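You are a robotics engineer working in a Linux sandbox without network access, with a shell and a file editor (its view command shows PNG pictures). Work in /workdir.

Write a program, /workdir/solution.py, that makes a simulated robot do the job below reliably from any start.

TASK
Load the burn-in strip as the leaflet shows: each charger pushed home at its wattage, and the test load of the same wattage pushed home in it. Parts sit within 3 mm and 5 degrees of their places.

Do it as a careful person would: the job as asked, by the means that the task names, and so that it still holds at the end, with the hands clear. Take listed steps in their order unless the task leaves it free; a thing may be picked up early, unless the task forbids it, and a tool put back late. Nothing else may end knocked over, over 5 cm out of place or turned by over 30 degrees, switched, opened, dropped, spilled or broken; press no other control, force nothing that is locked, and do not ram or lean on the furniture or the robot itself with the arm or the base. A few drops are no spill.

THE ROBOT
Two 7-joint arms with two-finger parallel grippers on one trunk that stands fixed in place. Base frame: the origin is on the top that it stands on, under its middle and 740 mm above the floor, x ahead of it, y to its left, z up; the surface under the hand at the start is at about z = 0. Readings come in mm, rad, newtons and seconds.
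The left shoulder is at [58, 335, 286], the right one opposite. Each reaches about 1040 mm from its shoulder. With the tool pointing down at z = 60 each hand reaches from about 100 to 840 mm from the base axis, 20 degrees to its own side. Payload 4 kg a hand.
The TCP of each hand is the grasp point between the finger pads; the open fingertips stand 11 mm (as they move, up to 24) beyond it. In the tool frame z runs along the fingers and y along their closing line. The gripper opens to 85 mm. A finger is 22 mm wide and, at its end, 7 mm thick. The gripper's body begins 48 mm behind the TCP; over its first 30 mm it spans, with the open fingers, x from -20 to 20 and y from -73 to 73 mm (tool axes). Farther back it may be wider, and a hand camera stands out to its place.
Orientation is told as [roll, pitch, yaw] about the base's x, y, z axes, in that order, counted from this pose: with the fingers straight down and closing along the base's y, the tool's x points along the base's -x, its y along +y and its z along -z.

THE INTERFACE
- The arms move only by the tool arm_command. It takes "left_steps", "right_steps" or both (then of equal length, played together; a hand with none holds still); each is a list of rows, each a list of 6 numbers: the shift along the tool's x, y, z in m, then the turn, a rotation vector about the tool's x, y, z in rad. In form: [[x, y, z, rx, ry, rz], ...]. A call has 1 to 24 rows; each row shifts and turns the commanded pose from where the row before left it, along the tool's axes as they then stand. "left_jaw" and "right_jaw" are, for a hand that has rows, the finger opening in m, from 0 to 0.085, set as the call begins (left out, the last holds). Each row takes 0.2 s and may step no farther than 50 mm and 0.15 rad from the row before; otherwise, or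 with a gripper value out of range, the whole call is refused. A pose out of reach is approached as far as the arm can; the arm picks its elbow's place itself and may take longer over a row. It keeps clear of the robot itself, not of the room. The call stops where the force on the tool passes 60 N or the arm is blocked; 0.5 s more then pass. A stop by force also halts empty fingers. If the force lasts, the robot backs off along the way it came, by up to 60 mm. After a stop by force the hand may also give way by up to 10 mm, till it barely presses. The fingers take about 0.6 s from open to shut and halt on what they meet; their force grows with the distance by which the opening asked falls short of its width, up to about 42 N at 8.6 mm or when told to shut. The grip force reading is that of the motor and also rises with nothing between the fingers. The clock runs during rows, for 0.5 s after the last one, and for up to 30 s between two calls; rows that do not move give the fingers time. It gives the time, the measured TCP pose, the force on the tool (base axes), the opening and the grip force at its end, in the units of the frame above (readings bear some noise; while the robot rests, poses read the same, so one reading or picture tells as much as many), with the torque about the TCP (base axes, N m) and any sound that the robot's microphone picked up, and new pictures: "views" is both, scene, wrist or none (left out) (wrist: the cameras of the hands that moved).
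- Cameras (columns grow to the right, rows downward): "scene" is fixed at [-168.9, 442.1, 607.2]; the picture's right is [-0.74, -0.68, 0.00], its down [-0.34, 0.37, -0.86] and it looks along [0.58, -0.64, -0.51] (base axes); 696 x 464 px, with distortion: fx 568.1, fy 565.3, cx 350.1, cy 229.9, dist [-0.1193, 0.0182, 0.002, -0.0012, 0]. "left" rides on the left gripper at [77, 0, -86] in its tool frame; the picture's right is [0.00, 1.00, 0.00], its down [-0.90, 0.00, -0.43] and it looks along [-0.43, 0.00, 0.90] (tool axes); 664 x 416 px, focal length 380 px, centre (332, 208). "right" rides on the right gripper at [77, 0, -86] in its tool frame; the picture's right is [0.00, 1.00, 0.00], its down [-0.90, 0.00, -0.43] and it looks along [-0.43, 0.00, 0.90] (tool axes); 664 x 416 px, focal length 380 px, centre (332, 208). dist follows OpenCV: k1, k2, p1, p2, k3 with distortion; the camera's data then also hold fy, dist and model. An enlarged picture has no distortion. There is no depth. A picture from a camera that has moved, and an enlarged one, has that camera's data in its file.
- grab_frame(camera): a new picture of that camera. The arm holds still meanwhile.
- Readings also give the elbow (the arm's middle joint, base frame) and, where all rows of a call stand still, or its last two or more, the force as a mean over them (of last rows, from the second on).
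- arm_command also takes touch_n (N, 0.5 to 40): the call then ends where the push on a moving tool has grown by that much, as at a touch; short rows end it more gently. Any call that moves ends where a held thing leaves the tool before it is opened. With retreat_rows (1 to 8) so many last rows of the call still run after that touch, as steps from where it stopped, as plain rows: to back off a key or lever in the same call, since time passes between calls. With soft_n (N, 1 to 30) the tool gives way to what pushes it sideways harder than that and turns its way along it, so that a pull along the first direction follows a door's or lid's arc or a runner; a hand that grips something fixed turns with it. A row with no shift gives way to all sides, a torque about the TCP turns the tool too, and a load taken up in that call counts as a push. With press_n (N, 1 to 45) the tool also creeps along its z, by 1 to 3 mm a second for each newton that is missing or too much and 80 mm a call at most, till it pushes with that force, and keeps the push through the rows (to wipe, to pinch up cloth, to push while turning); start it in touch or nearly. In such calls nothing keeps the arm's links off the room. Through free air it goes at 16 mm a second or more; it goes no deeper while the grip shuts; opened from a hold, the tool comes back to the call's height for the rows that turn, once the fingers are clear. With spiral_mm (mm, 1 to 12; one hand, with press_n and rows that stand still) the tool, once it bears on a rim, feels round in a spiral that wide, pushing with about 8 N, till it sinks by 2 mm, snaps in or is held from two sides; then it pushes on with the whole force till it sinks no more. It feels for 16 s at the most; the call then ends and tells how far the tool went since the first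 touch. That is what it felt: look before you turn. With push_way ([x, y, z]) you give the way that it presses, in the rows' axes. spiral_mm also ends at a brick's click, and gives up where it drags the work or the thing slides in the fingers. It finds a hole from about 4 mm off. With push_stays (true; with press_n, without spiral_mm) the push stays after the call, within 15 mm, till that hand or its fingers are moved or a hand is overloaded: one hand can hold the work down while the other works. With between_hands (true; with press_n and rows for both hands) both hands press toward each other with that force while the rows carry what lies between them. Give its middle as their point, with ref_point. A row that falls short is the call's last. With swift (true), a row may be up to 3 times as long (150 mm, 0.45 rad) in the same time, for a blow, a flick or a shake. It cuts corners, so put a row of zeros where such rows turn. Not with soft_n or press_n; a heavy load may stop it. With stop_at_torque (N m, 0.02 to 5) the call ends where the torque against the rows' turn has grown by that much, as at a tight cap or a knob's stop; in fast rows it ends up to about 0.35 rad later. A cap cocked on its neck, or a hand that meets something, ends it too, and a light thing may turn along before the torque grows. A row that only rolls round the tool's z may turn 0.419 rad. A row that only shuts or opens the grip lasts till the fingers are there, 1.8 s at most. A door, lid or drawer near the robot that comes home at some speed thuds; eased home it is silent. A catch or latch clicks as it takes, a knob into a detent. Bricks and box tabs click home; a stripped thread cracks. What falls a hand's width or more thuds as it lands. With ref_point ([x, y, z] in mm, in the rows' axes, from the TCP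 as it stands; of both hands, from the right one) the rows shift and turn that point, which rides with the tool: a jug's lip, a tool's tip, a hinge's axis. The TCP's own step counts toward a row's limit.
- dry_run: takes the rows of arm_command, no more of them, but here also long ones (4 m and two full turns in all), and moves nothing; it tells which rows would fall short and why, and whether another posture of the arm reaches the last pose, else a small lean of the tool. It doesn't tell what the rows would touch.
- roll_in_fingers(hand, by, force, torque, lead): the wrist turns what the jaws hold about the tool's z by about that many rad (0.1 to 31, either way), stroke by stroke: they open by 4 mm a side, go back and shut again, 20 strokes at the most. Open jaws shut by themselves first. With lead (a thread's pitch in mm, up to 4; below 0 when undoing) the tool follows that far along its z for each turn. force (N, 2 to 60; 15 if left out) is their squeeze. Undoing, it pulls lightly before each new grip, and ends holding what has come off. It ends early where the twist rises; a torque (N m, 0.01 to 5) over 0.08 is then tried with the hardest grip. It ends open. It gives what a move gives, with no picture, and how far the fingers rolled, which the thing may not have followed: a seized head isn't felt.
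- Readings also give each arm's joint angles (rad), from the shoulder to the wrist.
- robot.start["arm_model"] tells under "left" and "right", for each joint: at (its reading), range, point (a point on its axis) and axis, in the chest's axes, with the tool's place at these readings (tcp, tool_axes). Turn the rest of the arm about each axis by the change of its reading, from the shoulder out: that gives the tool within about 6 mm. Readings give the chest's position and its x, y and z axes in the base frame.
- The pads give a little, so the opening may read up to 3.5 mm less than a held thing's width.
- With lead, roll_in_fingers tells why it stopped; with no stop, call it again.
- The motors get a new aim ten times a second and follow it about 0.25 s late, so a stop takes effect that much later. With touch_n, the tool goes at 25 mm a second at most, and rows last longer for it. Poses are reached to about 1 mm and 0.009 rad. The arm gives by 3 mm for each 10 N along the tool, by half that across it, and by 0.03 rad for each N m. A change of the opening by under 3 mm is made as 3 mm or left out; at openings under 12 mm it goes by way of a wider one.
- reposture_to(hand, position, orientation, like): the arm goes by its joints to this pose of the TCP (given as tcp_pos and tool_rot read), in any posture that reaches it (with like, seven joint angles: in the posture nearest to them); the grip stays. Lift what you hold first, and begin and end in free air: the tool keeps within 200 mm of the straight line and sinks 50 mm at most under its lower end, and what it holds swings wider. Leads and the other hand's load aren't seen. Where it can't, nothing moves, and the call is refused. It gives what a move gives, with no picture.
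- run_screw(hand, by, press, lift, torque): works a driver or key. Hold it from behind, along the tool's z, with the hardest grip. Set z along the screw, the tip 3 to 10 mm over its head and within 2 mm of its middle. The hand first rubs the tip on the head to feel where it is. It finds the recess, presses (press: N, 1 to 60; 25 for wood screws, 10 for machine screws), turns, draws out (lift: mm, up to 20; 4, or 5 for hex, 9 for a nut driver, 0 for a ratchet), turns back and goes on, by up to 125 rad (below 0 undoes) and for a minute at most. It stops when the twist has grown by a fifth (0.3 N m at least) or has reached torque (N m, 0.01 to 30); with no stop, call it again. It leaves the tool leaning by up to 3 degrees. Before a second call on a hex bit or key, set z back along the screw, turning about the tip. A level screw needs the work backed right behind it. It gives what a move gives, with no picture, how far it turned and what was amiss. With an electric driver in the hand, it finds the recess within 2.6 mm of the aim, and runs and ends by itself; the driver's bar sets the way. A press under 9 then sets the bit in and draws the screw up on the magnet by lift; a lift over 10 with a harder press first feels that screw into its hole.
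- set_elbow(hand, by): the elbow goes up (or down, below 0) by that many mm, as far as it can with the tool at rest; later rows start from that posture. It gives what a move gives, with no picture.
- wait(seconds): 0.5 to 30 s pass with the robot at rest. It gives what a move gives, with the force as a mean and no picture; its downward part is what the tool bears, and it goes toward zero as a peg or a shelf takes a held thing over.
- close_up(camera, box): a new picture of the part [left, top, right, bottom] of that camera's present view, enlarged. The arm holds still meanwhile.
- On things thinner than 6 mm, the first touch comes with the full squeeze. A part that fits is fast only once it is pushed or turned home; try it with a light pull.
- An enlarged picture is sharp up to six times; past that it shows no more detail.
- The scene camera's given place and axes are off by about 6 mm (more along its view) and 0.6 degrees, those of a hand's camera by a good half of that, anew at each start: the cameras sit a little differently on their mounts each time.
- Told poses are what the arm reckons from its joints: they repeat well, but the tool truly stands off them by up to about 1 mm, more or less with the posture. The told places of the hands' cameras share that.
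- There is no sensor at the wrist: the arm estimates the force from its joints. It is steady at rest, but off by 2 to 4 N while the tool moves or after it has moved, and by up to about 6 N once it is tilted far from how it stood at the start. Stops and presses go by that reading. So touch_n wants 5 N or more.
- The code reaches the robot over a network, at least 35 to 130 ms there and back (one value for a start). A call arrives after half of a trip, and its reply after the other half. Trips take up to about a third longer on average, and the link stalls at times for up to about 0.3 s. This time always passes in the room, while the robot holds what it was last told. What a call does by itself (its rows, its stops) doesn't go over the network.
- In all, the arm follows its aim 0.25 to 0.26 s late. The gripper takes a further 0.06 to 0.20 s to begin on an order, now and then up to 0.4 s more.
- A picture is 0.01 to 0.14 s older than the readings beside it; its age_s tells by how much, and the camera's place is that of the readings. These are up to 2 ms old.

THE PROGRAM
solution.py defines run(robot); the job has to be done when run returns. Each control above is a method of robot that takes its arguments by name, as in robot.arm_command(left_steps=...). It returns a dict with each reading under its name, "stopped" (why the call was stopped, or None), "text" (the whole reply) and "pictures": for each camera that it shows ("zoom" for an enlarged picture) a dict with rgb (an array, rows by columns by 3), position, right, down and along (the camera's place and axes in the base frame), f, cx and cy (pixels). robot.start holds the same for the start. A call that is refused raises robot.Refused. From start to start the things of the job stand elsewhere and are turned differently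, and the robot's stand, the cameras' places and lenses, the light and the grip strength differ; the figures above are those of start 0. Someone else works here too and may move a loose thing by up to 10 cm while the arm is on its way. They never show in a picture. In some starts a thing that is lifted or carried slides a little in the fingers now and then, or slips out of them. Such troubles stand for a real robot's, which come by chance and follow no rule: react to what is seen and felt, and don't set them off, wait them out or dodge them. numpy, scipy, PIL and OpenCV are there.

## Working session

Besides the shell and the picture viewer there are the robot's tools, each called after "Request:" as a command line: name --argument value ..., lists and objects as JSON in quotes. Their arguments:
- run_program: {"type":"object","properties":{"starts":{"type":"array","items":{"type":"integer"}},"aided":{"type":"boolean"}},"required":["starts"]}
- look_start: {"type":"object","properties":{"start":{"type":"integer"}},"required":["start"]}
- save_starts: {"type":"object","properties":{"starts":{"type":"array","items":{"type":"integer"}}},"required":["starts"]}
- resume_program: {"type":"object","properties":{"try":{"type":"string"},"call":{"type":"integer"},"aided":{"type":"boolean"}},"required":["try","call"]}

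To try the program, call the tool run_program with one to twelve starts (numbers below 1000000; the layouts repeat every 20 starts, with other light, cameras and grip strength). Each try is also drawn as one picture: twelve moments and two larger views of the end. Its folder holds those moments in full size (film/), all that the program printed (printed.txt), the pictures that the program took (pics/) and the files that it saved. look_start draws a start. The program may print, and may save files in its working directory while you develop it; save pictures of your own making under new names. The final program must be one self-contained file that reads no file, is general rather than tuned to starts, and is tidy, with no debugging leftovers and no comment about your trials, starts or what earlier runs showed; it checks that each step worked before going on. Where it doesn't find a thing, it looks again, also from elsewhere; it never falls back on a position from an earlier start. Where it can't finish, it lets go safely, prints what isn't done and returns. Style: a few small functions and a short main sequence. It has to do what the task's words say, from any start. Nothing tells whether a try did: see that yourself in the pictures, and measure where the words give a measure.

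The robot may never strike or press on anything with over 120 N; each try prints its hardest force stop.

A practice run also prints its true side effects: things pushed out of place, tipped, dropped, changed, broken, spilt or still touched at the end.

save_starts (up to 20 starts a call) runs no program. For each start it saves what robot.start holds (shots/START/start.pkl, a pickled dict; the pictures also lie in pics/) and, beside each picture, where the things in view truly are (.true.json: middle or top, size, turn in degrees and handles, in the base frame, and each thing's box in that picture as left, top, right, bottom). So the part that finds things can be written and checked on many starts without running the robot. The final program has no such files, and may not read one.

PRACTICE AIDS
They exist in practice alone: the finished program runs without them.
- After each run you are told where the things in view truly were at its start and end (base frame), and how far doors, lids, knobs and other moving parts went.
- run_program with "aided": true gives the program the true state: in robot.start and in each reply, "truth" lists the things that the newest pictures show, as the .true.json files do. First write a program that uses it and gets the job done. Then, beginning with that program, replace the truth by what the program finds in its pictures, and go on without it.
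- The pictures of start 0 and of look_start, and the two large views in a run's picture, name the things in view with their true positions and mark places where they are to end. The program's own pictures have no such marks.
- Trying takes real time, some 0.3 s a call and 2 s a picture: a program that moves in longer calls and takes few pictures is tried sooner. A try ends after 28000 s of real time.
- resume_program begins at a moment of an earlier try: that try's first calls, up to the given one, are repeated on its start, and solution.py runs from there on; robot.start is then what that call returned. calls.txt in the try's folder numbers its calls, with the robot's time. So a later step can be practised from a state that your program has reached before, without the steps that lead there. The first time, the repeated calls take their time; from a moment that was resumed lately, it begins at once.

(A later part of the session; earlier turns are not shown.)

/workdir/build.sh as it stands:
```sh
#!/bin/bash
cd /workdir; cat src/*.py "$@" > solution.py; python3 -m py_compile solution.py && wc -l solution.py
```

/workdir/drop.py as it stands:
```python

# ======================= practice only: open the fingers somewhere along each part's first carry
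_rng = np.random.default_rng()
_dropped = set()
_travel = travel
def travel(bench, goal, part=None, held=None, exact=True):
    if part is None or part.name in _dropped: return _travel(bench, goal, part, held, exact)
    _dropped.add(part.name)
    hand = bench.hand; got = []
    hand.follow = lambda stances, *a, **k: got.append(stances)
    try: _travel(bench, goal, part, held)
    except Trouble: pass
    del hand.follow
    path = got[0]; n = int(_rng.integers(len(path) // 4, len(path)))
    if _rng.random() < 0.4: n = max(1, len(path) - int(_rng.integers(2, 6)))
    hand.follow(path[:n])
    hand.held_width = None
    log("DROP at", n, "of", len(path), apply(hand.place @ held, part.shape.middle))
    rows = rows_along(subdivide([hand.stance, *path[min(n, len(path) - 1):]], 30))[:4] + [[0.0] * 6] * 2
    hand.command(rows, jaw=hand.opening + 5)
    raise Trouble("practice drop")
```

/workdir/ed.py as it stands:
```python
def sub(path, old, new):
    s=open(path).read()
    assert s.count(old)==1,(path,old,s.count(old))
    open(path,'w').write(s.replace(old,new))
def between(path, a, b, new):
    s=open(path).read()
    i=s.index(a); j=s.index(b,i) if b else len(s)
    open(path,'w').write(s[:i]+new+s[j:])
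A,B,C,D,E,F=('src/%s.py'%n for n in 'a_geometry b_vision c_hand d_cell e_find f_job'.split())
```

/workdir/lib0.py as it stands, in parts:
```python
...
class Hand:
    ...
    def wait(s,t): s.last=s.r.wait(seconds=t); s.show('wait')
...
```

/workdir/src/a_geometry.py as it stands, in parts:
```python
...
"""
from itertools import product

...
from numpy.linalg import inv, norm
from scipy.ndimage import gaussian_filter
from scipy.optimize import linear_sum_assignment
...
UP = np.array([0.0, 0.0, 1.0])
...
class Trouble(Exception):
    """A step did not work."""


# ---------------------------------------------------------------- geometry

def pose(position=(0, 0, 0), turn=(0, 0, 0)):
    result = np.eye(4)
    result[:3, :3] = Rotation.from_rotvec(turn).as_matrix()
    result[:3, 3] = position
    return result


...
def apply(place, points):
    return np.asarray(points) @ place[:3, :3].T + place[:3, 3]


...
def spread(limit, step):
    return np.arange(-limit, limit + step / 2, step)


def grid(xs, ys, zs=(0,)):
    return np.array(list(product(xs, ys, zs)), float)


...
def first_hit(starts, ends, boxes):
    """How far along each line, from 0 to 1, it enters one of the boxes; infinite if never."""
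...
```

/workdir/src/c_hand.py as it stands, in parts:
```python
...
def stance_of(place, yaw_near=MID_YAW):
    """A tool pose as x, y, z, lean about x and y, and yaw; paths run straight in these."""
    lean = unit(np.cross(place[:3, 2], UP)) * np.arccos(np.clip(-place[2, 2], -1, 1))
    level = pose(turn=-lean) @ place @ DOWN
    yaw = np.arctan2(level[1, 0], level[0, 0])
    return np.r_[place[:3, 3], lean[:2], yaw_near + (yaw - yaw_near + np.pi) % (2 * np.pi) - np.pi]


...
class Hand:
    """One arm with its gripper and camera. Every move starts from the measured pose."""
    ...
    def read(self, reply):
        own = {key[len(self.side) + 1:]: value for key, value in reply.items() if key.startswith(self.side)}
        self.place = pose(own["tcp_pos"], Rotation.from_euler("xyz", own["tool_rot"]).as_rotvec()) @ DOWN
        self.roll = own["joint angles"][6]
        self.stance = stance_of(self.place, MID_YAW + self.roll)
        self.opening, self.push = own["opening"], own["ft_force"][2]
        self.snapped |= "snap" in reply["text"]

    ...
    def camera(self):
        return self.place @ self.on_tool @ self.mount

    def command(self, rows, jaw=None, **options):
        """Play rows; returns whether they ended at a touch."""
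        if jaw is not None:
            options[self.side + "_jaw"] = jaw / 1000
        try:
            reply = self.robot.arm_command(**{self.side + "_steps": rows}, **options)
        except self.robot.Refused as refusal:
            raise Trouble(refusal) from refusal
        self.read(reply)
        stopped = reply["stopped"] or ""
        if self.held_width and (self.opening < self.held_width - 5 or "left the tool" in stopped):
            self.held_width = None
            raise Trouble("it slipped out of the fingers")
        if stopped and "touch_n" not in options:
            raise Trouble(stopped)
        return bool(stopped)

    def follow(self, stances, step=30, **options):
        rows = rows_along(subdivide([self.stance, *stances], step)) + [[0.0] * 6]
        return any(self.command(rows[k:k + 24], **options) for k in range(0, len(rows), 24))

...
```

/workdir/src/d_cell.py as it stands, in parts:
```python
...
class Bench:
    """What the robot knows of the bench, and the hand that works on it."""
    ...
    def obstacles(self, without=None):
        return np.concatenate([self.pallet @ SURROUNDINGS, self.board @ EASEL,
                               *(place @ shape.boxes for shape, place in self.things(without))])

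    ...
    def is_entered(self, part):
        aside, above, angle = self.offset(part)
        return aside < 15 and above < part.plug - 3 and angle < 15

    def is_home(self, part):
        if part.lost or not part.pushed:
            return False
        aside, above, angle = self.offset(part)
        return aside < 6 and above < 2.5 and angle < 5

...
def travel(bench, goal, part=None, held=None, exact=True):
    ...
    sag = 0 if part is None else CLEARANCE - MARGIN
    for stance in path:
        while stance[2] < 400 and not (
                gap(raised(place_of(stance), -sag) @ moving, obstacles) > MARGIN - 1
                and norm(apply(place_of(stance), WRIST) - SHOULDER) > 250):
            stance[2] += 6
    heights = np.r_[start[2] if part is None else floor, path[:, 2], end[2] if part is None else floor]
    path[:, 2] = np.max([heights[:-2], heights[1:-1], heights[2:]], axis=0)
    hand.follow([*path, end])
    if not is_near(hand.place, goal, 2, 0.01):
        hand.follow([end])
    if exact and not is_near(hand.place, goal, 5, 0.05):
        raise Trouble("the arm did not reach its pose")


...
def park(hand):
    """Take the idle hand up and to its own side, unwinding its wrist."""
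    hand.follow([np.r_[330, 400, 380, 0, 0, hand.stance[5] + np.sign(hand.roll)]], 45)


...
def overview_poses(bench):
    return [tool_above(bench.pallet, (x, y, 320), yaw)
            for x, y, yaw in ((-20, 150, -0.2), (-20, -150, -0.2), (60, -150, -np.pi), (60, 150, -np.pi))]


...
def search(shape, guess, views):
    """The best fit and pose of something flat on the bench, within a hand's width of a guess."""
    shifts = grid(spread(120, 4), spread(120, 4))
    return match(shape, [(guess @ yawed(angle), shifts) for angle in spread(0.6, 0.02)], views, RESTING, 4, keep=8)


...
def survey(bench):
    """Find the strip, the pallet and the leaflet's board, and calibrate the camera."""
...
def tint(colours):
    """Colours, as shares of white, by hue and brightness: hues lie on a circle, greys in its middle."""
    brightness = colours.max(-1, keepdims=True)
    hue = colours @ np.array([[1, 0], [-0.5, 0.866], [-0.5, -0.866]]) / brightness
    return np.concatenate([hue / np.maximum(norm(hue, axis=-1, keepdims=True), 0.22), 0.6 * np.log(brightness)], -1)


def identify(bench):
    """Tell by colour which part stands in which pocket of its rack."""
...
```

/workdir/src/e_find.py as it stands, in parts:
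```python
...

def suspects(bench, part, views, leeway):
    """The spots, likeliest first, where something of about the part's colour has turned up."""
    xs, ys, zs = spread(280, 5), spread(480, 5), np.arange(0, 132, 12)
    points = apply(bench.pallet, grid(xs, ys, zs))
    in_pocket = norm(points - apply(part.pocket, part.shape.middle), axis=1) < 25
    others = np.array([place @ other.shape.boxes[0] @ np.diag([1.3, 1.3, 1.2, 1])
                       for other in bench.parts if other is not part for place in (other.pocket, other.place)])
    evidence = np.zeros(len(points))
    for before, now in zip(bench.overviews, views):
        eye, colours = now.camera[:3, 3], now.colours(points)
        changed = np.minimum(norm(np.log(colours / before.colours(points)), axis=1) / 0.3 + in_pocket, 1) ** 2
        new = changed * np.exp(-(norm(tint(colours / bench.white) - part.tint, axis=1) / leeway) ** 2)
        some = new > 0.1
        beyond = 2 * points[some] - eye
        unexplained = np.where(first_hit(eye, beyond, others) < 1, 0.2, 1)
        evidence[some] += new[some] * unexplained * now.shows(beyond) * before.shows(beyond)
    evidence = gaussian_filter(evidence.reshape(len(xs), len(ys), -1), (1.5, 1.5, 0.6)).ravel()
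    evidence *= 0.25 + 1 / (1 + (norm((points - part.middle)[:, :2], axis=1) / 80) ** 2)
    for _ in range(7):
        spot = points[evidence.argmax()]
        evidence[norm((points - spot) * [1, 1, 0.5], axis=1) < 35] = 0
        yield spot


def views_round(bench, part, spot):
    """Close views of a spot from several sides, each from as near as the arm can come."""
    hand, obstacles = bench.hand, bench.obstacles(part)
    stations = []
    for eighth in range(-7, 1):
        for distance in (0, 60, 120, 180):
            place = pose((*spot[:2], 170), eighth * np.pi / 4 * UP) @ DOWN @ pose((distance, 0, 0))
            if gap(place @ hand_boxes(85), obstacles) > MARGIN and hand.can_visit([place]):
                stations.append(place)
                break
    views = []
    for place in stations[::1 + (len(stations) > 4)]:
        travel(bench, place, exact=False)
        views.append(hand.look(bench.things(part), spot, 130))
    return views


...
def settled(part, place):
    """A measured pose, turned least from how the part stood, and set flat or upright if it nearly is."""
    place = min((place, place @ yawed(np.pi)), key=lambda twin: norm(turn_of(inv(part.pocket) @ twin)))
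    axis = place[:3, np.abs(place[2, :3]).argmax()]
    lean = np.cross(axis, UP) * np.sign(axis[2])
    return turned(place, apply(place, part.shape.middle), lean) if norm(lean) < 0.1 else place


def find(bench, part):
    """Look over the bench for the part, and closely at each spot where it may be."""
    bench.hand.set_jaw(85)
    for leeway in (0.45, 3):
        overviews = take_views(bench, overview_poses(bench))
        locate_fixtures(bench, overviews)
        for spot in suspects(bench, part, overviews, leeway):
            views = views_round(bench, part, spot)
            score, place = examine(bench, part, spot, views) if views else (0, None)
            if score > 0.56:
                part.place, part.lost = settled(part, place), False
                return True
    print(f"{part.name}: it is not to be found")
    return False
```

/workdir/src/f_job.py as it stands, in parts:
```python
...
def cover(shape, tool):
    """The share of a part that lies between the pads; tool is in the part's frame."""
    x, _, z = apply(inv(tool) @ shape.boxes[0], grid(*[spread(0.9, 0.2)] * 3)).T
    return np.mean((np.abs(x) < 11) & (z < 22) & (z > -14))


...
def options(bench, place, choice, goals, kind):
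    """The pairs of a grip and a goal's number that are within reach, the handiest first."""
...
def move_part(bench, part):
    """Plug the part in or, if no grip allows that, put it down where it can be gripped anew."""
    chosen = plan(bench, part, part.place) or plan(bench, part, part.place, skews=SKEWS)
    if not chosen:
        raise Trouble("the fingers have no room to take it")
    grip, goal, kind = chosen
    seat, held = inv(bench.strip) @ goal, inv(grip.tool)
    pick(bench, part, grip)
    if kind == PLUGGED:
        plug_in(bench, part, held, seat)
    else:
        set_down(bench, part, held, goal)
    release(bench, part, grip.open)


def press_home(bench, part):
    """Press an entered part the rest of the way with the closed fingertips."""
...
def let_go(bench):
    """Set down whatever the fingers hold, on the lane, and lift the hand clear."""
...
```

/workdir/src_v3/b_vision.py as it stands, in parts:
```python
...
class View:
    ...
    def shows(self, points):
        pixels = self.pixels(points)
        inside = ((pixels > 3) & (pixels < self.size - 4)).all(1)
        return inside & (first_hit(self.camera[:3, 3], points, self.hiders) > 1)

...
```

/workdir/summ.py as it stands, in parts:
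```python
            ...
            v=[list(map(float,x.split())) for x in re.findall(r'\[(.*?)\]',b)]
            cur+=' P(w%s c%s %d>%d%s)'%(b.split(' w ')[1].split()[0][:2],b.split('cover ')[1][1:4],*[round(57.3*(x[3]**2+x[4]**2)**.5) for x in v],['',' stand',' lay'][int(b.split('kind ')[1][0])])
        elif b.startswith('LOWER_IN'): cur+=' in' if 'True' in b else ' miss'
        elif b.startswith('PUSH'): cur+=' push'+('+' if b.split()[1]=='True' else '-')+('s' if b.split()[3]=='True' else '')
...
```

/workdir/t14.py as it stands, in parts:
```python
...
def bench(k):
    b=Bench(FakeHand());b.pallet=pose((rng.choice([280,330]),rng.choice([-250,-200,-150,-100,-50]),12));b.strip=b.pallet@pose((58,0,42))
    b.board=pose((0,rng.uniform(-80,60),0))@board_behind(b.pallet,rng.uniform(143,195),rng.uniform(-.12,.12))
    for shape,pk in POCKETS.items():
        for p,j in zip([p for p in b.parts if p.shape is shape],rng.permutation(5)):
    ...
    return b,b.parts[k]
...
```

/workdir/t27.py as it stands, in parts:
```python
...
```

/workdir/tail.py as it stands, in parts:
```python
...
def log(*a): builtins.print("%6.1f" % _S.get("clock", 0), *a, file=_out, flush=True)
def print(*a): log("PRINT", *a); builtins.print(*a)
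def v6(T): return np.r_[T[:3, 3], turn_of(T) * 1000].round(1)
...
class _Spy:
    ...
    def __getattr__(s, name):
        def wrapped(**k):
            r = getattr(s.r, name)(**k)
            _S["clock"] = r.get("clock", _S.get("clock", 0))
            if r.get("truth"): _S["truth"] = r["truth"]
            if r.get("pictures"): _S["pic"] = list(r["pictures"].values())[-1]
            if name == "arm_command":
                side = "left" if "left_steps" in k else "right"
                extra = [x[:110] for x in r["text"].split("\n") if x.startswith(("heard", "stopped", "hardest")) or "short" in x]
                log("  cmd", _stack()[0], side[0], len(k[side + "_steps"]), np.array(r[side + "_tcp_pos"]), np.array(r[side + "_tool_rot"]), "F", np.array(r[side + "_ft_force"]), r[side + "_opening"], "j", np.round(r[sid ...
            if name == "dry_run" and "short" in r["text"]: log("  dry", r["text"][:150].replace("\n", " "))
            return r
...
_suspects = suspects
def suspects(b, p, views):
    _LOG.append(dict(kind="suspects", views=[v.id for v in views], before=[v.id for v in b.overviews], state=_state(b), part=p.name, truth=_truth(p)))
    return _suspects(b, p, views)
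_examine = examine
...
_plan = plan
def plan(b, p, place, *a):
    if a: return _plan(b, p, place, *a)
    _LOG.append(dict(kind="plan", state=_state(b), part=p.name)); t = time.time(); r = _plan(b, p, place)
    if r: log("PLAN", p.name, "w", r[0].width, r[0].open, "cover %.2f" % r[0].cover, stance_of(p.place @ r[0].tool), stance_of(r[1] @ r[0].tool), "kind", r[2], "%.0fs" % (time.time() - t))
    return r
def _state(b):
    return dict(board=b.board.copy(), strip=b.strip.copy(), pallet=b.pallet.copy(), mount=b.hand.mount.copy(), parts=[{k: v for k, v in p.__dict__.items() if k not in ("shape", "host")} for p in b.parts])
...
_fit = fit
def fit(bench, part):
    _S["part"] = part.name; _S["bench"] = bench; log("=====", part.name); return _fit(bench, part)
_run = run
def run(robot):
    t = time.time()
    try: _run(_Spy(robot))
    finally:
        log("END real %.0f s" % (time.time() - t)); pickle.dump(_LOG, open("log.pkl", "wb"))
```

View /workdir/pics/a.png

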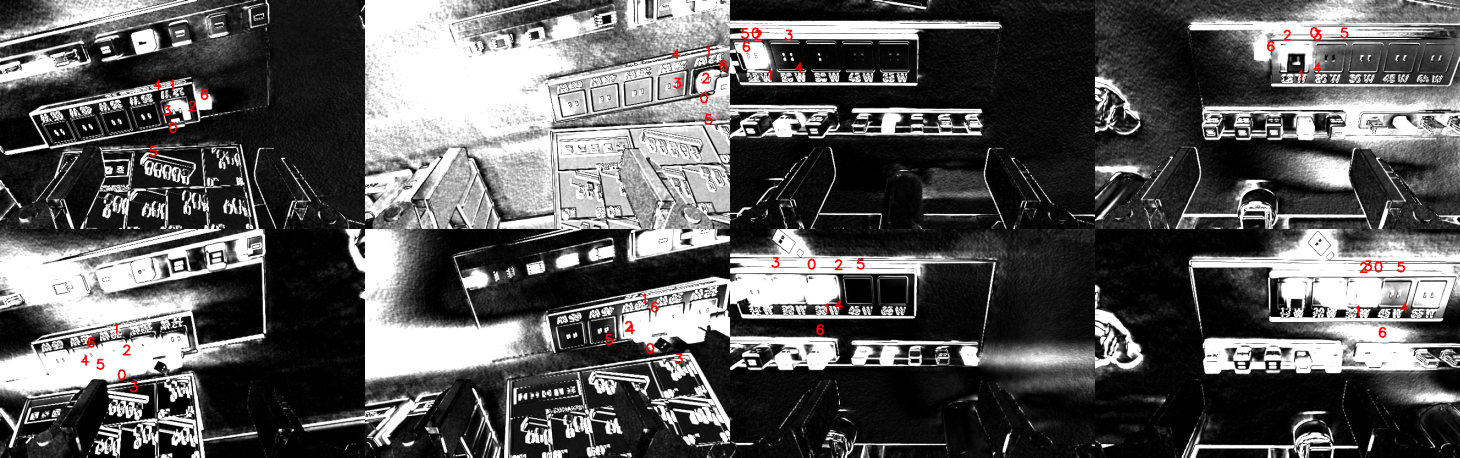

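```bash
cd /workdir && python3 - <<'EOF'
from ed import *
sub(A,"from scipy.ndimage import gaussian_filter","from scipy.ndimage import gaussian_filter, median_filter")
between(E,"def suspects","def views_round",'''def suspects(bench, part, views, leeway):
    """The spots, likeliest first, where something of about the part's colour has turned up."""
    axes = spread(280, 5), spread(480, 5), np.arange(0, 132, 12)
    points, size = apply(bench.pallet, grid(*axes)), [len(axis) for axis in axes]
    in_pocket = norm(points - apply(part.pocket, part.shape.middle), axis=1) < 25
    others = np.array([place @ other.shape.boxes[0] @ np.diag([1.3, 1.3, 1.2, 1])
                       for other in bench.parts if other is not part for place in (other.pocket, other.place)])
    evidence = np.zeros(len(points))
    for before, now in zip(bench.overviews, views):
        eye, colours = now.camera[:3, 3], now.colours(points)
        change = np.log(colours / before.colours(points))
        shade = median_filter(change.mean(1).reshape(size), (15, 15, 1)).reshape(-1, 1)
        changed = np.minimum(norm(change - shade, axis=1) / 0.3 + in_pocket, 1) ** 2
        new = changed * np.exp(-(norm(tint(colours / bench.white) - part.tint, axis=1) / leeway) ** 2)
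        some = new > 0.1
        beyond = 2 * points[some] - eye
        unexplained = np.where(first_hit(eye, beyond, others) < 1, 0.2, 1)
        evidence[some] += new[some] * unexplained * now.shows(beyond) * before.shows(beyond)
    evidence = gaussian_filter(evidence.reshape(size), (1.5, 1.5, 0.6)).ravel()
    evidence *= 0.25 + 1 / (1 + (norm((points - part.middle)[:, :2], axis=1) / 80) ** 2)
    best = evidence.argsort()[-20000:]
    points, evidence = points[best], evidence[best]
    drop = first_hit(points, points - 45 * UP, bench.obstacles(part))
    evidence *= np.where((drop > 0) & (drop < 1), 1, 0.3)
    for _ in range(7):
        spot = points[evidence.argmax()]
        evidence[norm((points - spot) * [1, 1, 0.5], axis=1) < 35] = 0
        yield spot


''')
EOF
(timeout 570 python3 t27.py 015_start33 015_start40 015_start51 014_start25 > o1.txt 2>&1 &) ; timeout 570 python3 t27.py 015_start44 015_start45 015_start46 > o2.txt 2>&1; sleep 20; cat o1.txt o2.txt
```

```text
015_start33 whi00 gol63 bla02 bla00 red00 blu00 blu00 sil00 pin00 gre02
015_start40 whi00 gol00 bla00 red00 blu00 sil00 pin00 pur00 gre00 ora00 ora00
015_start51 whi00 gol00 bla00 red00 blu00 sil00 pin00 pin00 pin00 pur02 gre0-
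Traceback (most recent call last):
  File "/workdir/t27.py", line 16, in <module>
    d=[norm((x-true)*[1,1,.7]) for x in suspects(b,p,vs,lee)]
                                        ~~~~~~~~^^^^^^^^^^^^
  File "<string>", line 742, in suspects
TypeError: unsupported operand type(s) for -: 'float' and 'NoneType'
015_start44 whi00 gol00 bla00 red00 blu01 sil02 pin01 gre01 ora00
015_start45 whi00 whi00 whi00 whi00 whi00 gol00 bla00 red00 red00 blu0- blu00 sil00 pin00 pur00 gre00 ora00
015_start46 whi00 gol00 bla00 bla00 red00 blu00 sil00 pin00 pur00 gre03 ora00 ora00 ora00 ora00
```

```bash
cd /workdir && python3 - <<'EOF'
import re,glob,numpy as np
for f in sorted(glob.glob('runs/01[45]_*/out.txt')):
    E=[]
    for l in open(f):
        m=re.search(r'cmd \w+ r .* j \[(.*?)\] e \[(.*?)\]',l)
        if m: E.append([*map(float,m[1].split()),*map(float,m[2].split())])
    E=np.array(E);print(f[5:16],'minz %d'%E[:,9].min(),'flip %.2f'%(E[:,1]<-.3).mean(),end=' | ')
EOF
cat > probe.py <<'EOF'

def run(robot):
    hand = Hand(robot, "right"); park(Hand(robot, "left"))
    def go(*s):
        hand.follow([np.array(s)]); hand.follow([np.array(s)])
        r = robot.wait(seconds=0.5); show(r, "at")
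    def show(r, tag):
        print(tag, np.round(r["right_tcp_pos"]), np.round(r["right_joint angles"], 1), np.round(r["right_elbow"]))
    def up():
        r = robot.set_elbow(hand="right", by=300); hand.read(r); show(r, "  up")
    for s in ((260, -100, 332, 0, 0, -0.2), (260, -400, 332, 0, 0, -0.2), (340, -400, 332, 0, 0, -3.14), (340, -100, 332, 0, 0, -3.14),
              (265, -416, 170, 0, 0, -5.5), (265, -416, 170, 0, 0, -3.9), (265, -416, 170, 0, 0, -2.4), (265, -416, 170, 0, 0, -0.8),
              (230, -490, 170, 0, 0, -5.5), (230, -490, 170, 0, 0, -0.8), (320, -480, 140, -0.56, 0, -4.71), (320, -480, 60, -0.56, 0, -4.71)):
        go(*s)
    up(); go(320, -480, 140, -0.56, 0, -4.71); go(370, -400, 160, -0.79, 0, -4.71); up(); go(370, -400, 200, 0, 0, -0.79); up()
    go(300, 0, 200, 0, 0, -0.79); up(); go(300, -400, 200, 0, 0, -0.79)
EOF
./build.sh probe.py
```

```text
014_start20 minz 441 flip 0.00 | 014_start21 minz 607 flip 0.01 | 014_start22 minz 419 flip 0.00 | 014_start23 minz 543 flip 0.96 | 014_start24 minz 546 flip 0.00 | 014_start25 minz 210 flip 0.41 | 014_start26 minz 555 flip 0.00 | 014_start27 minz 540 flip 0.97 | 014_start28 minz 447 flip 0.00 | 014_start29 minz 415 flip 0.00 | 014_start30 minz 527 flip 0.96 | 014_start31 minz 492 flip 0.00 | 015_start33 minz 377 flip 0.00 | 015_start40 minz 233 flip 0.76 | 015_start44 minz 218 flip 0.00 | 015_start45 minz 331 flip 0.91 | 015_start46 minz 192 flip 0.58 | 015_start51 minz 393 flip 0.23 | 1171 solution.py
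```

Request:
run_program --starts '[0]' --aided true

```text
start 0: the program ran to its end; ended at 116 s after 60 calls; force stops 0; side effects: none; picture: runs/017_start0/film.png
truly, at the start (base frame, mm): white charger middle [262.0, -55.0, 44.0], turned -90.0 degrees; gold test load middle [262.0, -254.0, 41.0], turned -90.0 degrees; black charger middle [262.0, 125.0, 44.0], turned -90.0 degrees; red test load middle [262.0, -422.0, 41.0], turned -90.0 degrees; blue charger middle [262.0, -115.0, 44.0], turned -90.0 degrees; silver test load middle [262.0, -198.0, 41.0], turned -90.0 degrees; pink charger middle [262.0, 5.0, 44.0], turned -90.0 degrees; purple test load middle [262.0, -366.0, 41.0], turned -90.0 degrees; green charger middle [262.0, 65.0, 44.0], turned -90.0 degrees; orange test load middle [262.0, -310.0, 41.0], turned -90.0 degrees; burn-in leaflet middle [588.0, -238.0, 133.0], turned -93.0 degrees; burn-in strip middle [388.0, -150.0, 33.0], turned -90.0 degrees; burn-in pallet middle [330.0, -150.0, 16.0], turned -90.0 degrees; blue t-shirt middle [306.0, 453.0, 44.0], its own corners (two of the hem, then the upper outer ends) [[213.0, 445.0, 3.0], [317.0, 471.0, 2.0], [226.0, 328.0, 12.0], [239.0, 512.0, 1.0]], the middle of its top edge [416.0, 422.0, 4.0], 12% lying open; parts bin middle [625.0, -600.0, 63.0], turned -90.0 degrees
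truly, at the end (base frame, mm): white charger middle [262.0, -55.0, 44.0], turned -90.0 degrees; gold test load middle [262.0, -254.0, 41.0], turned -90.0 degrees; black charger middle [262.0, 125.0, 44.0], turned -90.0 degrees; red test load middle [262.0, -422.0, 41.0], turned -90.0 degrees; blue charger middle [262.0, -115.0, 44.0], turned -90.0 degrees; silver test load middle [262.0, -198.0, 41.0], turned -90.0 degrees; pink charger middle [262.0, 5.0, 44.0], turned -90.0 degrees; purple test load middle [262.0, -366.0, 41.0], turned -90.0 degrees; green charger middle [262.0, 65.0, 44.0], turned -90.0 degrees; orange test load middle [262.0, -310.0, 41.0], turned -90.0 degrees; burn-in strip middle [388.0, -150.0, 33.0], turned -90.0 degrees; burn-in pallet middle [330.0, -150.0, 16.0], turned -90.0 degrees; blue t-shirt middle [306.0, 453.0, 44.0], its own corners (two of the hem, then the upper outer ends) [[213.0, 445.0, 3.0], [317.0, 471.0, 2.0], [226.0, 328.0, 12.0], [239.0, 512.0, 1.0]], the middle of its top edge [416.0, 422.0, 4.0], 12% lying open; burn-in leaflet middle [588.0, -238.0, 133.0], turned -93.0 degrees; parts bin middle [625.0, -600.0, 63.0], turned -90.0 degrees
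at [ 261. -100.  332.] [-0.5  0.2 -1.5  1.8  0.2  1.4  1.9] [ 109. -367.  702.]
at [ 260. -400.  332.] [-1.5  0.9 -2.3  2.   0.6  1.8  2. ] [  77. -646.  564.]
at [ 340. -400.  332.] [-2.1  0.1 -1.9  1.8  0.1  1.4  0.2] [  39. -338.  706.]
at [ 340. -101.  332.] [-1.8 -0.2 -2.3  1.6 -0.1  1.4 -0.5] [  65. -247.  699.]
at [ 265. -415.  170.] [-2.3 -0.1 -1.8  2.3 -0.1  0.8 -1.7] [  83. -287.  704.]
at [ 265. -416.  169.] [-2.6 -0.1 -2.   2.3 -0.1  0.8 -0.2] [  79. -300.  705.]
at [ 265. -416.  170.] [-2.6 -0.1 -2.1  2.3 -0.1  0.8  1.3] [  79. -301.  705.]
at [ 265. -416.  170.] [-2.6 -0.1 -2.1  2.3 -0.1  0.8  2.9] [  82. -300.  705.]
at [ 230. -490.  170.] [-2.8 -0.8 -1.2  2.3 -0.8  1.2 -0.4] [ 334. -212.  583.]
at [ 230. -487.  171.] [-3.  -0.1 -2.2  2.3 -0.1  0.8  3.1] [  95. -311.  705.]
at [ 320. -480.  140.] [-2.2 -1.2 -1.3  2.4 -1.   0.9 -0.1] [282.  -7. 440.]
at [ 321. -480.   60.] [-2.3 -1.3 -1.5  2.4 -1.4  0.8 -0. ] [312.  -7. 383.]
  up [ 321. -480.   60.] [-2.5 -0.8 -2.2  2.4 -0.3  0.1 -1.2] [ 291. -146.  586.]
at [ 321. -480.  141.] [-2.3 -0.6 -1.9  2.4 -0.   0.4 -1.3] [ 200. -139.  634.]
at [ 371. -400.  160.] [-1.9 -0.9 -1.9  2.1 -0.1  0.7 -1.6] [163. -17. 548.]
  up [ 370. -401.  160.] [-2.6 -0.5 -2.9  2.2  0.8  1.  -2.5] [ 221. -204.  654.]
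at [ 370. -400.  200.] [-2.8 -0.2 -2.4  2.  -0.2  0.9  2.8] [ 146. -282.  695.]
  up [ 370. -400.  200.] [-2.8 -0.2 -2.4  2.  -0.2  0.9  2.8] [ 146. -282.  695.]
at [300.   0. 200.] [-1.9 -0.4 -2.6  1.8 -0.2  1.   1.7] [  90. -168.  673.]
  up [300.   0. 200.] [-2.  -0.4 -2.8  1.8 -0.1  1.   1.6] [ 112. -187.  679.]
at [ 300. -400.  200.] [-2.5 -0.1 -2.1  2.2 -0.1  0.9  2.8] [  76. -300.  706.]
```

```bash
cd /workdir && python3 - <<'EOF'
from ed import *
sub(A,'''    """A step did not work."""
''','''    """A step did not work."""


class DeadEnd(Trouble):
    """There is no step to try."""
''')
sub(C,'''        self.opening, self.push = own["opening"], own["ft_force"][2]
''','''        self.opening, self.push, self.elbow = own["opening"], own["ft_force"][2], own["elbow"][2]
''')
between(C,"    def command","    def follow",'''    def call(self, control, **arguments):
        """Work a control; returns why it was stopped, if it was."""
        try:
            reply = control(**arguments)
        except self.robot.Refused as refusal:
            raise Trouble(refusal) from refusal
        self.read(reply)
        stopped = reply["stopped"] or ""
        if self.held_width and (self.opening < self.held_width - 5 or "left the tool" in stopped):
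            self.held_width = None
            raise Trouble("it slipped out of the fingers")
        return stopped

    def command(self, rows, jaw=None, **options):
        """Play rows; returns whether they ended at a touch."""
        if jaw is not None:
            options[self.side + "_jaw"] = jaw / 1000
        stopped = self.call(self.robot.arm_command, **{self.side + "_steps": rows}, **options)
        if stopped and "touch_n" not in options:
            raise Trouble(stopped)
        return bool(stopped)

    def keep_elbow_up(self):
        if self.elbow < 400:
            with suppress(self.robot.Refused):
                self.read(self.robot.set_elbow(hand=self.side, by=300))

''')
# keep one method: no separate call()
between(C,"    def call","    def keep_elbow_up",'''    def command(self, rows, jaw=None, **options):
        """Play rows; returns whether they ended at a touch."""
        if jaw is not None:
            options[self.side + "_jaw"] = jaw / 1000
        try:
            reply = self.robot.arm_command(**{self.side + "_steps": rows}, **options)
        except self.robot.Refused as refusal:
            raise Trouble(refusal) from refusal
        self.read(reply)
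        stopped = reply["stopped"] or ""
        if self.held_width and (self.opening < self.held_width - 5 or "left the tool" in stopped):
            self.held_width = None
            raise Trouble("it slipped out of the fingers")
        if stopped and "touch_n" not in options:
            raise Trouble(stopped)
        return bool(stopped)

''')
sub(A,"from itertools import product","from contextlib import suppress\nfrom itertools import product")
sub(D,'''    hand.follow([*path, end])
''','''    hand.follow([*path, end])
    hand.keep_elbow_up()
''')
sub(E,'''                part.place, part.lost = settled(part, place), False
                return True
    print(f"{part.name}: it is not to be found")
    return False
''','''                part.place, part.lost = settled(part, place), False
                return
    raise DeadEnd("it is not to be found")
''')
sub(F,'''        raise Trouble("the fingers have no room to take it")
''','''        part.bad_grips.clear()
        raise DeadEnd("the fingers have no room to take it")
''')
between(F,"def fit(",None,'''def fit(bench, part):
    """Get a part home from wherever it is. After any trouble it is looked for afresh."""
    dead_ends = 0
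    for _ in range(40):
        try:
            if part.lost:
                find(bench, part)
            elif bench.is_entered(part):
                press_home(bench, part)
            else:
                move_part(bench, part)
        except Trouble as trouble:
            print(f"{part.name}: {trouble}")
            let_go(bench)
            if not part.lost:
                part.place = pose(bench.hand.place[:3, 3])
            part.lost, part.pushed = True, False
            dead_ends += isinstance(trouble, DeadEnd)
        if bench.is_home(part) or dead_ends == 3:
            return


def run(robot):
    bench = Bench(Hand(robot, "right"))
    try:
        park(Hand(robot, "left"))
        survey(bench)
        identify(bench)
        for part in bench.parts:
            if not part.host or bench.is_home(part.host):
                fit(bench, part)
        travel(bench, overview_poses(bench)[0], exact=False)
    except Trouble as trouble:
        print(f"Stopped: {trouble}")
    missing = [part.name for part in bench.parts if not bench.is_home(part)]
    print("Not done: " + ", ".join(missing) if missing else "All chargers and test loads are home.")
''')
sub('tail.py',"def suspects(b, p, views):","def suspects(b, p, views, leeway):")
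sub('tail.py',"return _suspects(b, p, views)","return _suspects(b, p, views, leeway)")
between('tail.py',"def plan(","def _state",'''def plan(b, p, place, *a, **k):
    if a: return _plan(b, p, place, *a)
    _LOG.append(dict(kind="plan", state=_state(b), part=p.name)); t = time.time(); r = _plan(b, p, place, **k)
    if r: log("PLAN", p.name, "w", r[0].width, r[0].open, "cover %.2f" % cover(p.shape, r[0].tool), stance_of(p.place @ r[0].open_at), stance_of(r[1] @ r[0].tool), "kind", r[2], "%.0fs" % (time.time() - t), "skew" * len(k))
    return r
''')
sub('tail.py','''            if name == "dry_run" and''','''            if name == "set_elbow": log("ELBOW", np.round(r["right_elbow"]), np.array(r["right_tcp_pos"]), r["stopped"])
            if name == "dry_run" and''')
sub('tail.py','''log("PRINT", *a); builtins.print(*a)''','''log("PRINT", *a); "practice" in a[0] or builtins.print(*a)''')
sub('summ.py',"['',' stand',' lay']","['',' stand',' lay',' inv']")
sub('summ.py',"        elif b.startswith('LOWER_IN')","        elif b.startswith('ELBOW'): cur+=' E'\n        elif b.startswith('LOWER_IN')")
sub('drop.py','''    hand.follow = lambda stances, *a, **k: got.append(stances)
''','''    hand.follow = lambda stances, *a, **k: got.append(stances)
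    hand.keep_elbow_up = lambda: None
''')
sub('drop.py',"    del hand.follow\n","    del hand.follow, hand.keep_elbow_up\n")
EOF
./build.sh tail.py drop.py
```

```text
1284 solution.py
```

Request:
run_program --starts '[47,42,48,49,53,58]' --aided true

```text
start 47: the program ran to its end; ended at 2358 s after 1475 calls; force stops 0; side effects: none; picture: runs/018_start47/film.png
truly, at the start (base frame, mm): white charger middle [262.0, -55.0, 44.0], turned -90.0 degrees; gold test load middle [262.0, -254.0, 41.0], turned -90.0 degrees; black charger middle [262.0, 125.0, 44.0], turned -90.0 degrees; red test load middle [262.0, -422.0, 41.0], turned -90.0 degrees; blue charger middle [262.0, -115.0, 44.0], turned -90.0 degrees; silver test load middle [262.0, -198.0, 41.0], turned -90.0 degrees; pink charger middle [262.0, 5.0, 44.0], turned -90.0 degrees; purple test load middle [262.0, -366.0, 41.0], turned -90.0 degrees; green charger middle [262.0, 65.0, 44.0], turned -90.0 degrees; orange test load middle [262.0, -310.0, 41.0], turned -90.0 degrees; burn-in leaflet middle [589.0, -110.0, 133.0], turned -86.0 degrees; burn-in strip middle [388.0, -150.0, 33.0], turned -90.0 degrees; burn-in pallet middle [330.0, -150.0, 16.0], turned -90.0 degrees; blue t-shirt middle [306.0, 453.0, 44.0], its own corners (two of the hem, then the upper outer ends) [[213.0, 445.0, 3.0], [317.0, 471.0, 2.0], [226.0, 328.0, 12.0], [239.0, 512.0, 1.0]], the middle of its top edge [416.0, 422.0, 4.0], 12% lying open
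truly, at the end (base frame, mm): white charger middle [401.0, -28.0, 67.0], turned -90.0 degrees; gold test load middle [401.0, -28.0, 113.0], turned -90.0 degrees; black charger middle [401.0, -88.0, 67.0], turned 90.0 degrees; red test load middle [401.0, -88.0, 113.0], turned -90.0 degrees; blue charger middle [401.0, -148.0, 67.0], turned -90.0 degrees; silver test load middle [401.0, -148.0, 113.0], turned -90.0 degrees; pink charger middle [401.0, -208.0, 67.0], turned -90.0 degrees; purple test load middle [401.0, -208.0, 113.0], turned -90.0 degrees; green charger middle [401.0, -268.0, 67.0], turned -90.0 degrees; orange test load middle [401.0, -268.0, 113.0], turned -90.0 degrees; blue t-shirt middle [306.0, 453.0, 44.0], its own corners (two of the hem, then the upper outer ends) [[213.0, 445.0, 3.0], [317.0, 471.0, 2.0], [226.0, 328.0, 12.0], [239.0, 512.0, 1.0]], the middle of its top edge [416.0, 422.0, 4.0], 12% lying open; burn-in strip middle [393.0, -148.0, 33.0], turned -90.0 degrees; burn-in pallet middle [333.0, -149.0, 16.0], turned -90.0 degrees; burn-in leaflet middle [590.0, -110.0, 133.0], turned -86.0 degrees
30 W silver test load: it is not to be found
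All chargers and test loads are home.

start 42: the program ran to its end; ended at 3984 s after 4439 calls; force stops 0; side effects: none; picture: runs/018_start42/film.png
truly, at the start (base frame, mm): white charger middle [262.0, -55.0, 44.0], turned -90.0 degrees; gold test load middle [262.0, -254.0, 41.0], turned -90.0 degrees; black charger middle [262.0, 125.0, 44.0], turned -90.0 degrees; red test load middle [262.0, -422.0, 41.0], turned -90.0 degrees; blue charger middle [262.0, -115.0, 44.0], turned -90.0 degrees; silver test load middle [262.0, -198.0, 41.0], turned -90.0 degrees; pink charger middle [262.0, 5.0, 44.0], turned -90.0 degrees; purple test load middle [262.0, -366.0, 41.0], turned -90.0 degrees; green charger middle [262.0, 65.0, 44.0], turned -90.0 degrees; orange test load middle [262.0, -310.0, 41.0], turned -90.0 degrees; burn-in leaflet middle [592.0, -131.0, 133.0], turned -90.0 degrees; burn-in strip middle [388.0, -150.0, 33.0], turned -90.0 degrees; burn-in pallet middle [330.0, -150.0, 16.0], turned -90.0 degrees; blue t-shirt middle [306.0, 453.0, 44.0], its own corners (two of the hem, then the upper outer ends) [[213.0, 445.0, 3.0], [317.0, 471.0, 2.0], [226.0, 328.0, 12.0], [239.0, 512.0, 1.0]], the middle of its top edge [416.0, 422.0, 4.0], 12% lying open
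truly, at the end (base frame, mm): white charger middle [398.0, -29.0, 67.0], turned -90.0 degrees; gold test load middle [332.0, 21.0, 24.0], turned 1.0 degrees; black charger middle [398.0, -89.0, 67.0], turned 90.0 degrees; red test load middle [398.0, -89.0, 113.0], turned -90.0 degrees; blue charger middle [398.0, -149.0, 67.0], turned -90.0 degrees; silver test load middle [398.0, -149.0, 113.0], turned -90.0 degrees; pink charger middle [398.0, -209.0, 67.0], turned -90.0 degrees; purple test load middle [398.0, -209.0, 113.0], turned -90.0 degrees; green charger middle [397.0, -270.0, 67.0], turned -88.0 degrees; orange test load middle [364.0, -244.0, 66.0], turned -1.0 degrees; blue t-shirt middle [306.0, 453.0, 44.0], its own corners (two of the hem, then the upper outer ends) [[213.0, 445.0, 3.0], [317.0, 471.0, 2.0], [226.0, 328.0, 12.0], [239.0, 512.0, 1.0]], the middle of its top edge [416.0, 422.0, 4.0], 12% lying open; burn-in strip middle [389.0, -149.0, 33.0], turned -90.0 degrees; burn-in pallet middle [331.0, -150.0, 16.0], turned -90.0 degrees; burn-in leaflet middle [593.0, -131.0, 133.0], turned -90.0 degrees
12 W gold test load: its plug did not come to rest on the socket's face
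12 W gold test load: the fingers have no room to take it
12 W gold test load: the fingers have no room to take it
12 W gold test load: the fingers have no room to take it
45 W pink charger: the fingers met something on the way down
45 W pink charger: the fingers met something on the way down
45 W pink charger: the fingers met something on the way down
45 W pink charger: the fingers met something on the way down
45 W pink charger: the fingers met something on the way down
45 W pink charger: the fingers met something on the way down
45 W pink charger: the fingers met something on the way down
45 W pink charger: the fingers met something on the way down
45 W pink charger: the fingers met something on the way down
45 W pink charger: the fingers met something on the way down
45 W pink charger: the fingers met something on the way down
65 W orange test load: the fingers did not close on it
65 W orange test load: the fingers have no room to take it
65 W orange test load: the fingers have no room to take it
65 W orange test load: the fingers have no room to take it
Not done: 12 W gold test load, 65 W orange test load

start 48: the program ran to its end; ended at 1625 s after 1001 calls; force stops 0; side effects: none; picture: runs/018_start48/film.png
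truly, at the start (base frame, mm): white charger middle [262.0, 45.0, 44.0], turned -90.0 degrees; gold test load middle [262.0, -154.0, 41.0], turned -90.0 degrees; black charger middle [262.0, 225.0, 44.0], turned -90.0 degrees; red test load middle [262.0, -322.0, 41.0], turned -90.0 degrees; blue charger middle [262.0, -15.0, 44.0], turned -90.0 degrees; silver test load middle [262.0, -98.0, 41.0], turned -90.0 degrees; pink charger middle [262.0, 105.0, 44.0], turned -90.0 degrees; purple test load middle [262.0, -266.0, 41.0], turned -90.0 degrees; green charger middle [262.0, 165.0, 44.0], turned -90.0 degrees; orange test load middle [262.0, -210.0, 41.0], turned -90.0 degrees; burn-in strip middle [388.0, -50.0, 33.0], turned -90.0 degrees; burn-in pallet middle [330.0, -50.0, 16.0], turned -90.0 degrees; burn-in leaflet middle [590.0, -110.0, 133.0], turned -93.0 degrees; blue t-shirt middle [306.0, 553.0, 44.0], its own corners (two of the hem, then the upper outer ends) [[213.0, 545.0, 3.0], [317.0, 571.0, 2.0], [226.0, 428.0, 12.0], [238.0, 612.0, 1.0]], the middle of its top edge [416.0, 522.0, 4.0], 12% lying open
truly, at the end (base frame, mm): white charger middle [398.0, 72.0, 67.0], turned -90.0 degrees; gold test load middle [398.0, 72.0, 113.0], turned -90.0 degrees; black charger middle [398.0, 12.0, 67.0], turned -90.0 degrees; red test load middle [398.0, 12.0, 113.0], turned 90.0 degrees; blue charger middle [398.0, -48.0, 67.0], turned -90.0 degrees; silver test load middle [398.0, -48.0, 113.0], turned -90.0 degrees; pink charger middle [398.0, -108.0, 67.0], turned -90.0 degrees; purple test load middle [398.0, -108.0, 113.0], turned -90.0 degrees; green charger middle [398.0, -168.0, 67.0], turned -90.0 degrees; orange test load middle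 [398.0, -168.0, 113.0], turned -90.0 degrees; burn-in strip middle [389.0, -48.0, 33.0], turned -90.0 degrees; burn-in pallet middle [331.0, -49.0, 16.0], turned -90.0 degrees; blue t-shirt middle [306.0, 553.0, 44.0], its own corners (two of the hem, then the upper outer ends) [[213.0, 545.0, 3.0], [317.0, 571.0, 2.0], [226.0, 428.0, 12.0], [238.0, 612.0, 1.0]], the middle of its top edge [416.0, 522.0, 4.0], 12% lying open; burn-in leaflet middle [591.0, -111.0, 133.0], turned -93.0 degrees
All chargers and test loads are home.

start 49: the program ran to its end; ended at 1654 s after 1694 calls; force stops 0; side effects: none; picture: runs/018_start49/film.png
truly, at the start (base frame, mm): white charger middle [262.0, -55.0, 44.0], turned -90.0 degrees; gold test load middle [262.0, -254.0, 41.0], turned -90.0 degrees; black charger middle [262.0, 125.0, 44.0], turned -90.0 degrees; red test load middle [262.0, -422.0, 41.0], turned -90.0 degrees; blue charger middle [262.0, -115.0, 44.0], turned -90.0 degrees; silver test load middle [262.0, -198.0, 41.0], turned -90.0 degrees; pink charger middle [262.0, 5.0, 44.0], turned -90.0 degrees; purple test load middle [262.0, -366.0, 41.0], turned -90.0 degrees; green charger middle [262.0, 65.0, 44.0], turned -90.0 degrees; orange test load middle [262.0, -310.0, 41.0], turned -90.0 degrees; burn-in strip middle [388.0, -150.0, 33.0], turned -90.0 degrees; burn-in leaflet middle [613.0, -101.0, 133.0], turned -85.0 degrees; burn-in pallet middle [330.0, -150.0, 16.0], turned -90.0 degrees
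truly, at the end (base frame, mm): white charger middle [399.0, -29.0, 67.0], turned -90.0 degrees; gold test load middle [399.0, -29.0, 113.0], turned -90.0 degrees; black charger middle [399.0, -89.0, 67.0], turned -90.0 degrees; red test load middle [399.0, -89.0, 113.0], turned -90.0 degrees; blue charger middle [399.0, -149.0, 67.0], turned -90.0 degrees; silver test load middle [399.0, -149.0, 113.0], turned 90.0 degrees; pink charger middle [399.0, -209.0, 67.0], turned -90.0 degrees; purple test load middle [399.0, -208.0, 113.0], turned -90.0 degrees; green charger middle [399.0, -269.0, 67.0], turned -90.0 degrees; orange test load middle [399.0, -268.0, 113.0], turned -90.0 degrees; blue t-shirt middle [306.0, 453.0, 44.0], its own corners (two of the hem, then the upper outer ends) [[213.0, 445.0, 3.0], [317.0, 471.0, 2.0], [226.0, 328.0, 12.0], [239.0, 512.0, 1.0]], the middle of its top edge [416.0, 422.0, 4.0], 12% lying open; burn-in strip middle [391.0, -149.0, 33.0], turned -90.0 degrees; burn-in pallet middle [332.0, -149.0, 16.0], turned -90.0 degrees; burn-in leaflet middle [613.0, -101.0, 133.0], turned -85.0 degrees
All chargers and test loads are home.

start 53: the program ran to its end; ended at 1896 s after 3150 calls; force stops 0; side effects: none; picture: runs/018_start53/film.png
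truly, at the start (base frame, mm): white charger middle [262.0, -105.0, 44.0], turned -90.0 degrees; gold test load middle [262.0, -304.0, 41.0], turned -90.0 degrees; black charger middle [262.0, 75.0, 44.0], turned -90.0 degrees; red test load middle [262.0, -472.0, 41.0], turned -90.0 degrees; blue charger middle [262.0, -165.0, 44.0], turned -90.0 degrees; silver test load middle [262.0, -248.0, 41.0], turned -90.0 degrees; pink charger middle [262.0, -45.0, 44.0], turned -90.0 degrees; purple test load middle [262.0, -416.0, 41.0], turned -90.0 degrees; green charger middle [262.0, 15.0, 44.0], turned -90.0 degrees; orange test load middle [262.0, -360.0, 41.0], turned -90.0 degrees; burn-in strip middle [388.0, -200.0, 33.0], turned -90.0 degrees; burn-in leaflet middle [596.0, -180.0, 133.0], turned -98.0 degrees; burn-in pallet middle [330.0, -200.0, 16.0], turned -90.0 degrees; blue t-shirt middle [307.0, 403.0, 44.0], its own corners (two of the hem, then the upper outer ends) [[213.0, 395.0, 3.0], [317.0, 421.0, 2.0], [226.0, 278.0, 12.0], [239.0, 462.0, 1.0]], the middle of its top edge [416.0, 372.0, 4.0], 12% lying open
truly, at the end (base frame, mm): white charger middle [397.0, -79.0, 67.0], turned -90.0 degrees; gold test load middle [397.0, -79.0, 113.0], turned -90.0 degrees; black charger middle [397.0, -139.0, 67.0], turned -90.0 degrees; red test load middle [398.0, -139.0, 113.0], turned 89.0 degrees; blue charger middle [397.0, -199.0, 67.0], turned -91.0 degrees; silver test load middle [397.0, -199.0, 113.0], turned -90.0 degrees; pink charger middle [397.0, -259.0, 67.0], turned -90.0 degrees; purple test load middle [397.0, -259.0, 113.0], turned -90.0 degrees; green charger middle [397.0, -319.0, 67.0], turned -90.0 degrees; orange test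 load middle [398.0, -320.0, 113.0], turned -90.0 degrees; blue t-shirt middle [307.0, 403.0, 44.0], its own corners (two of the hem, then the upper outer ends) [[213.0, 395.0, 3.0], [317.0, 421.0, 2.0], [226.0, 278.0, 12.0], [239.0, 462.0, 1.0]], the middle of its top edge [416.0, 372.0, 4.0], 12% lying open; burn-in strip middle [389.0, -199.0, 33.0], turned -90.0 degrees; burn-in pallet middle [331.0, -200.0, 16.0], turned -90.0 degrees; burn-in leaflet middle [596.0, -180.0, 133.0], turned -98.0 degrees
All chargers and test loads are home.

start 58: the program ran to its end; ended at 1732 s after 1100 calls; force stops 0; side effects: none; picture: runs/018_start58/film.png
truly, at the start (base frame, mm): white charger middle [262.0, -55.0, 44.0], turned -90.0 degrees; gold test load middle [262.0, -254.0, 41.0], turned -90.0 degrees; black charger middle [262.0, 125.0, 44.0], turned -90.0 degrees; red test load middle [262.0, -422.0, 41.0], turned -90.0 degrees; blue charger middle [262.0, -115.0, 44.0], turned -90.0 degrees; silver test load middle [262.0, -198.0, 41.0], turned -90.0 degrees; pink charger middle [262.0, 5.0, 44.0], turned -90.0 degrees; purple test load middle [262.0, -366.0, 41.0], turned -90.0 degrees; green charger middle [262.0, 65.0, 44.0], turned -90.0 degrees; orange test load middle [262.0, -310.0, 41.0], turned -90.0 degrees; burn-in leaflet middle [591.0, -121.0, 133.0], turned -86.0 degrees; burn-in strip middle [388.0, -150.0, 33.0], turned -90.0 degrees; burn-in pallet middle [330.0, -150.0, 16.0], turned -90.0 degrees
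truly, at the end (base frame, mm): white charger middle [397.0, -29.0, 67.0], turned -90.0 degrees; gold test load middle [397.0, -29.0, 113.0], turned -90.0 degrees; black charger middle [398.0, -89.0, 67.0], turned -90.0 degrees; red test load middle [398.0, -89.0, 113.0], turned -90.0 degrees; blue charger middle [398.0, -149.0, 67.0], turned 90.0 degrees; silver test load middle [398.0, -149.0, 113.0], turned -90.0 degrees; pink charger middle [398.0, -209.0, 67.0], turned -90.0 degrees; purple test load middle [398.0, -209.0, 113.0], turned -90.0 degrees; green charger middle [398.0, -269.0, 67.0], turned -90.0 degrees; orange test load middle [398.0, -269.0, 113.0], turned -90.0 degrees; blue t-shirt middle [306.0, 453.0, 44.0], its own corners (two of the hem, then the upper outer ends) [[213.0, 445.0, 3.0], [317.0, 471.0, 2.0], [226.0, 328.0, 12.0], [239.0, 512.0, 1.0]], the middle of its top edge [416.0, 422.0, 4.0], 12% lying open; burn-in strip middle [389.0, -149.0, 33.0], turned -90.0 degrees; burn-in pallet middle [331.0, -149.0, 16.0], turned -90.0 degrees; burn-in leaflet middle [592.0, -121.0, 133.0], turned -86.0 degrees
30 W silver test load: it is not where it was
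All chargers and test loads are home.
```

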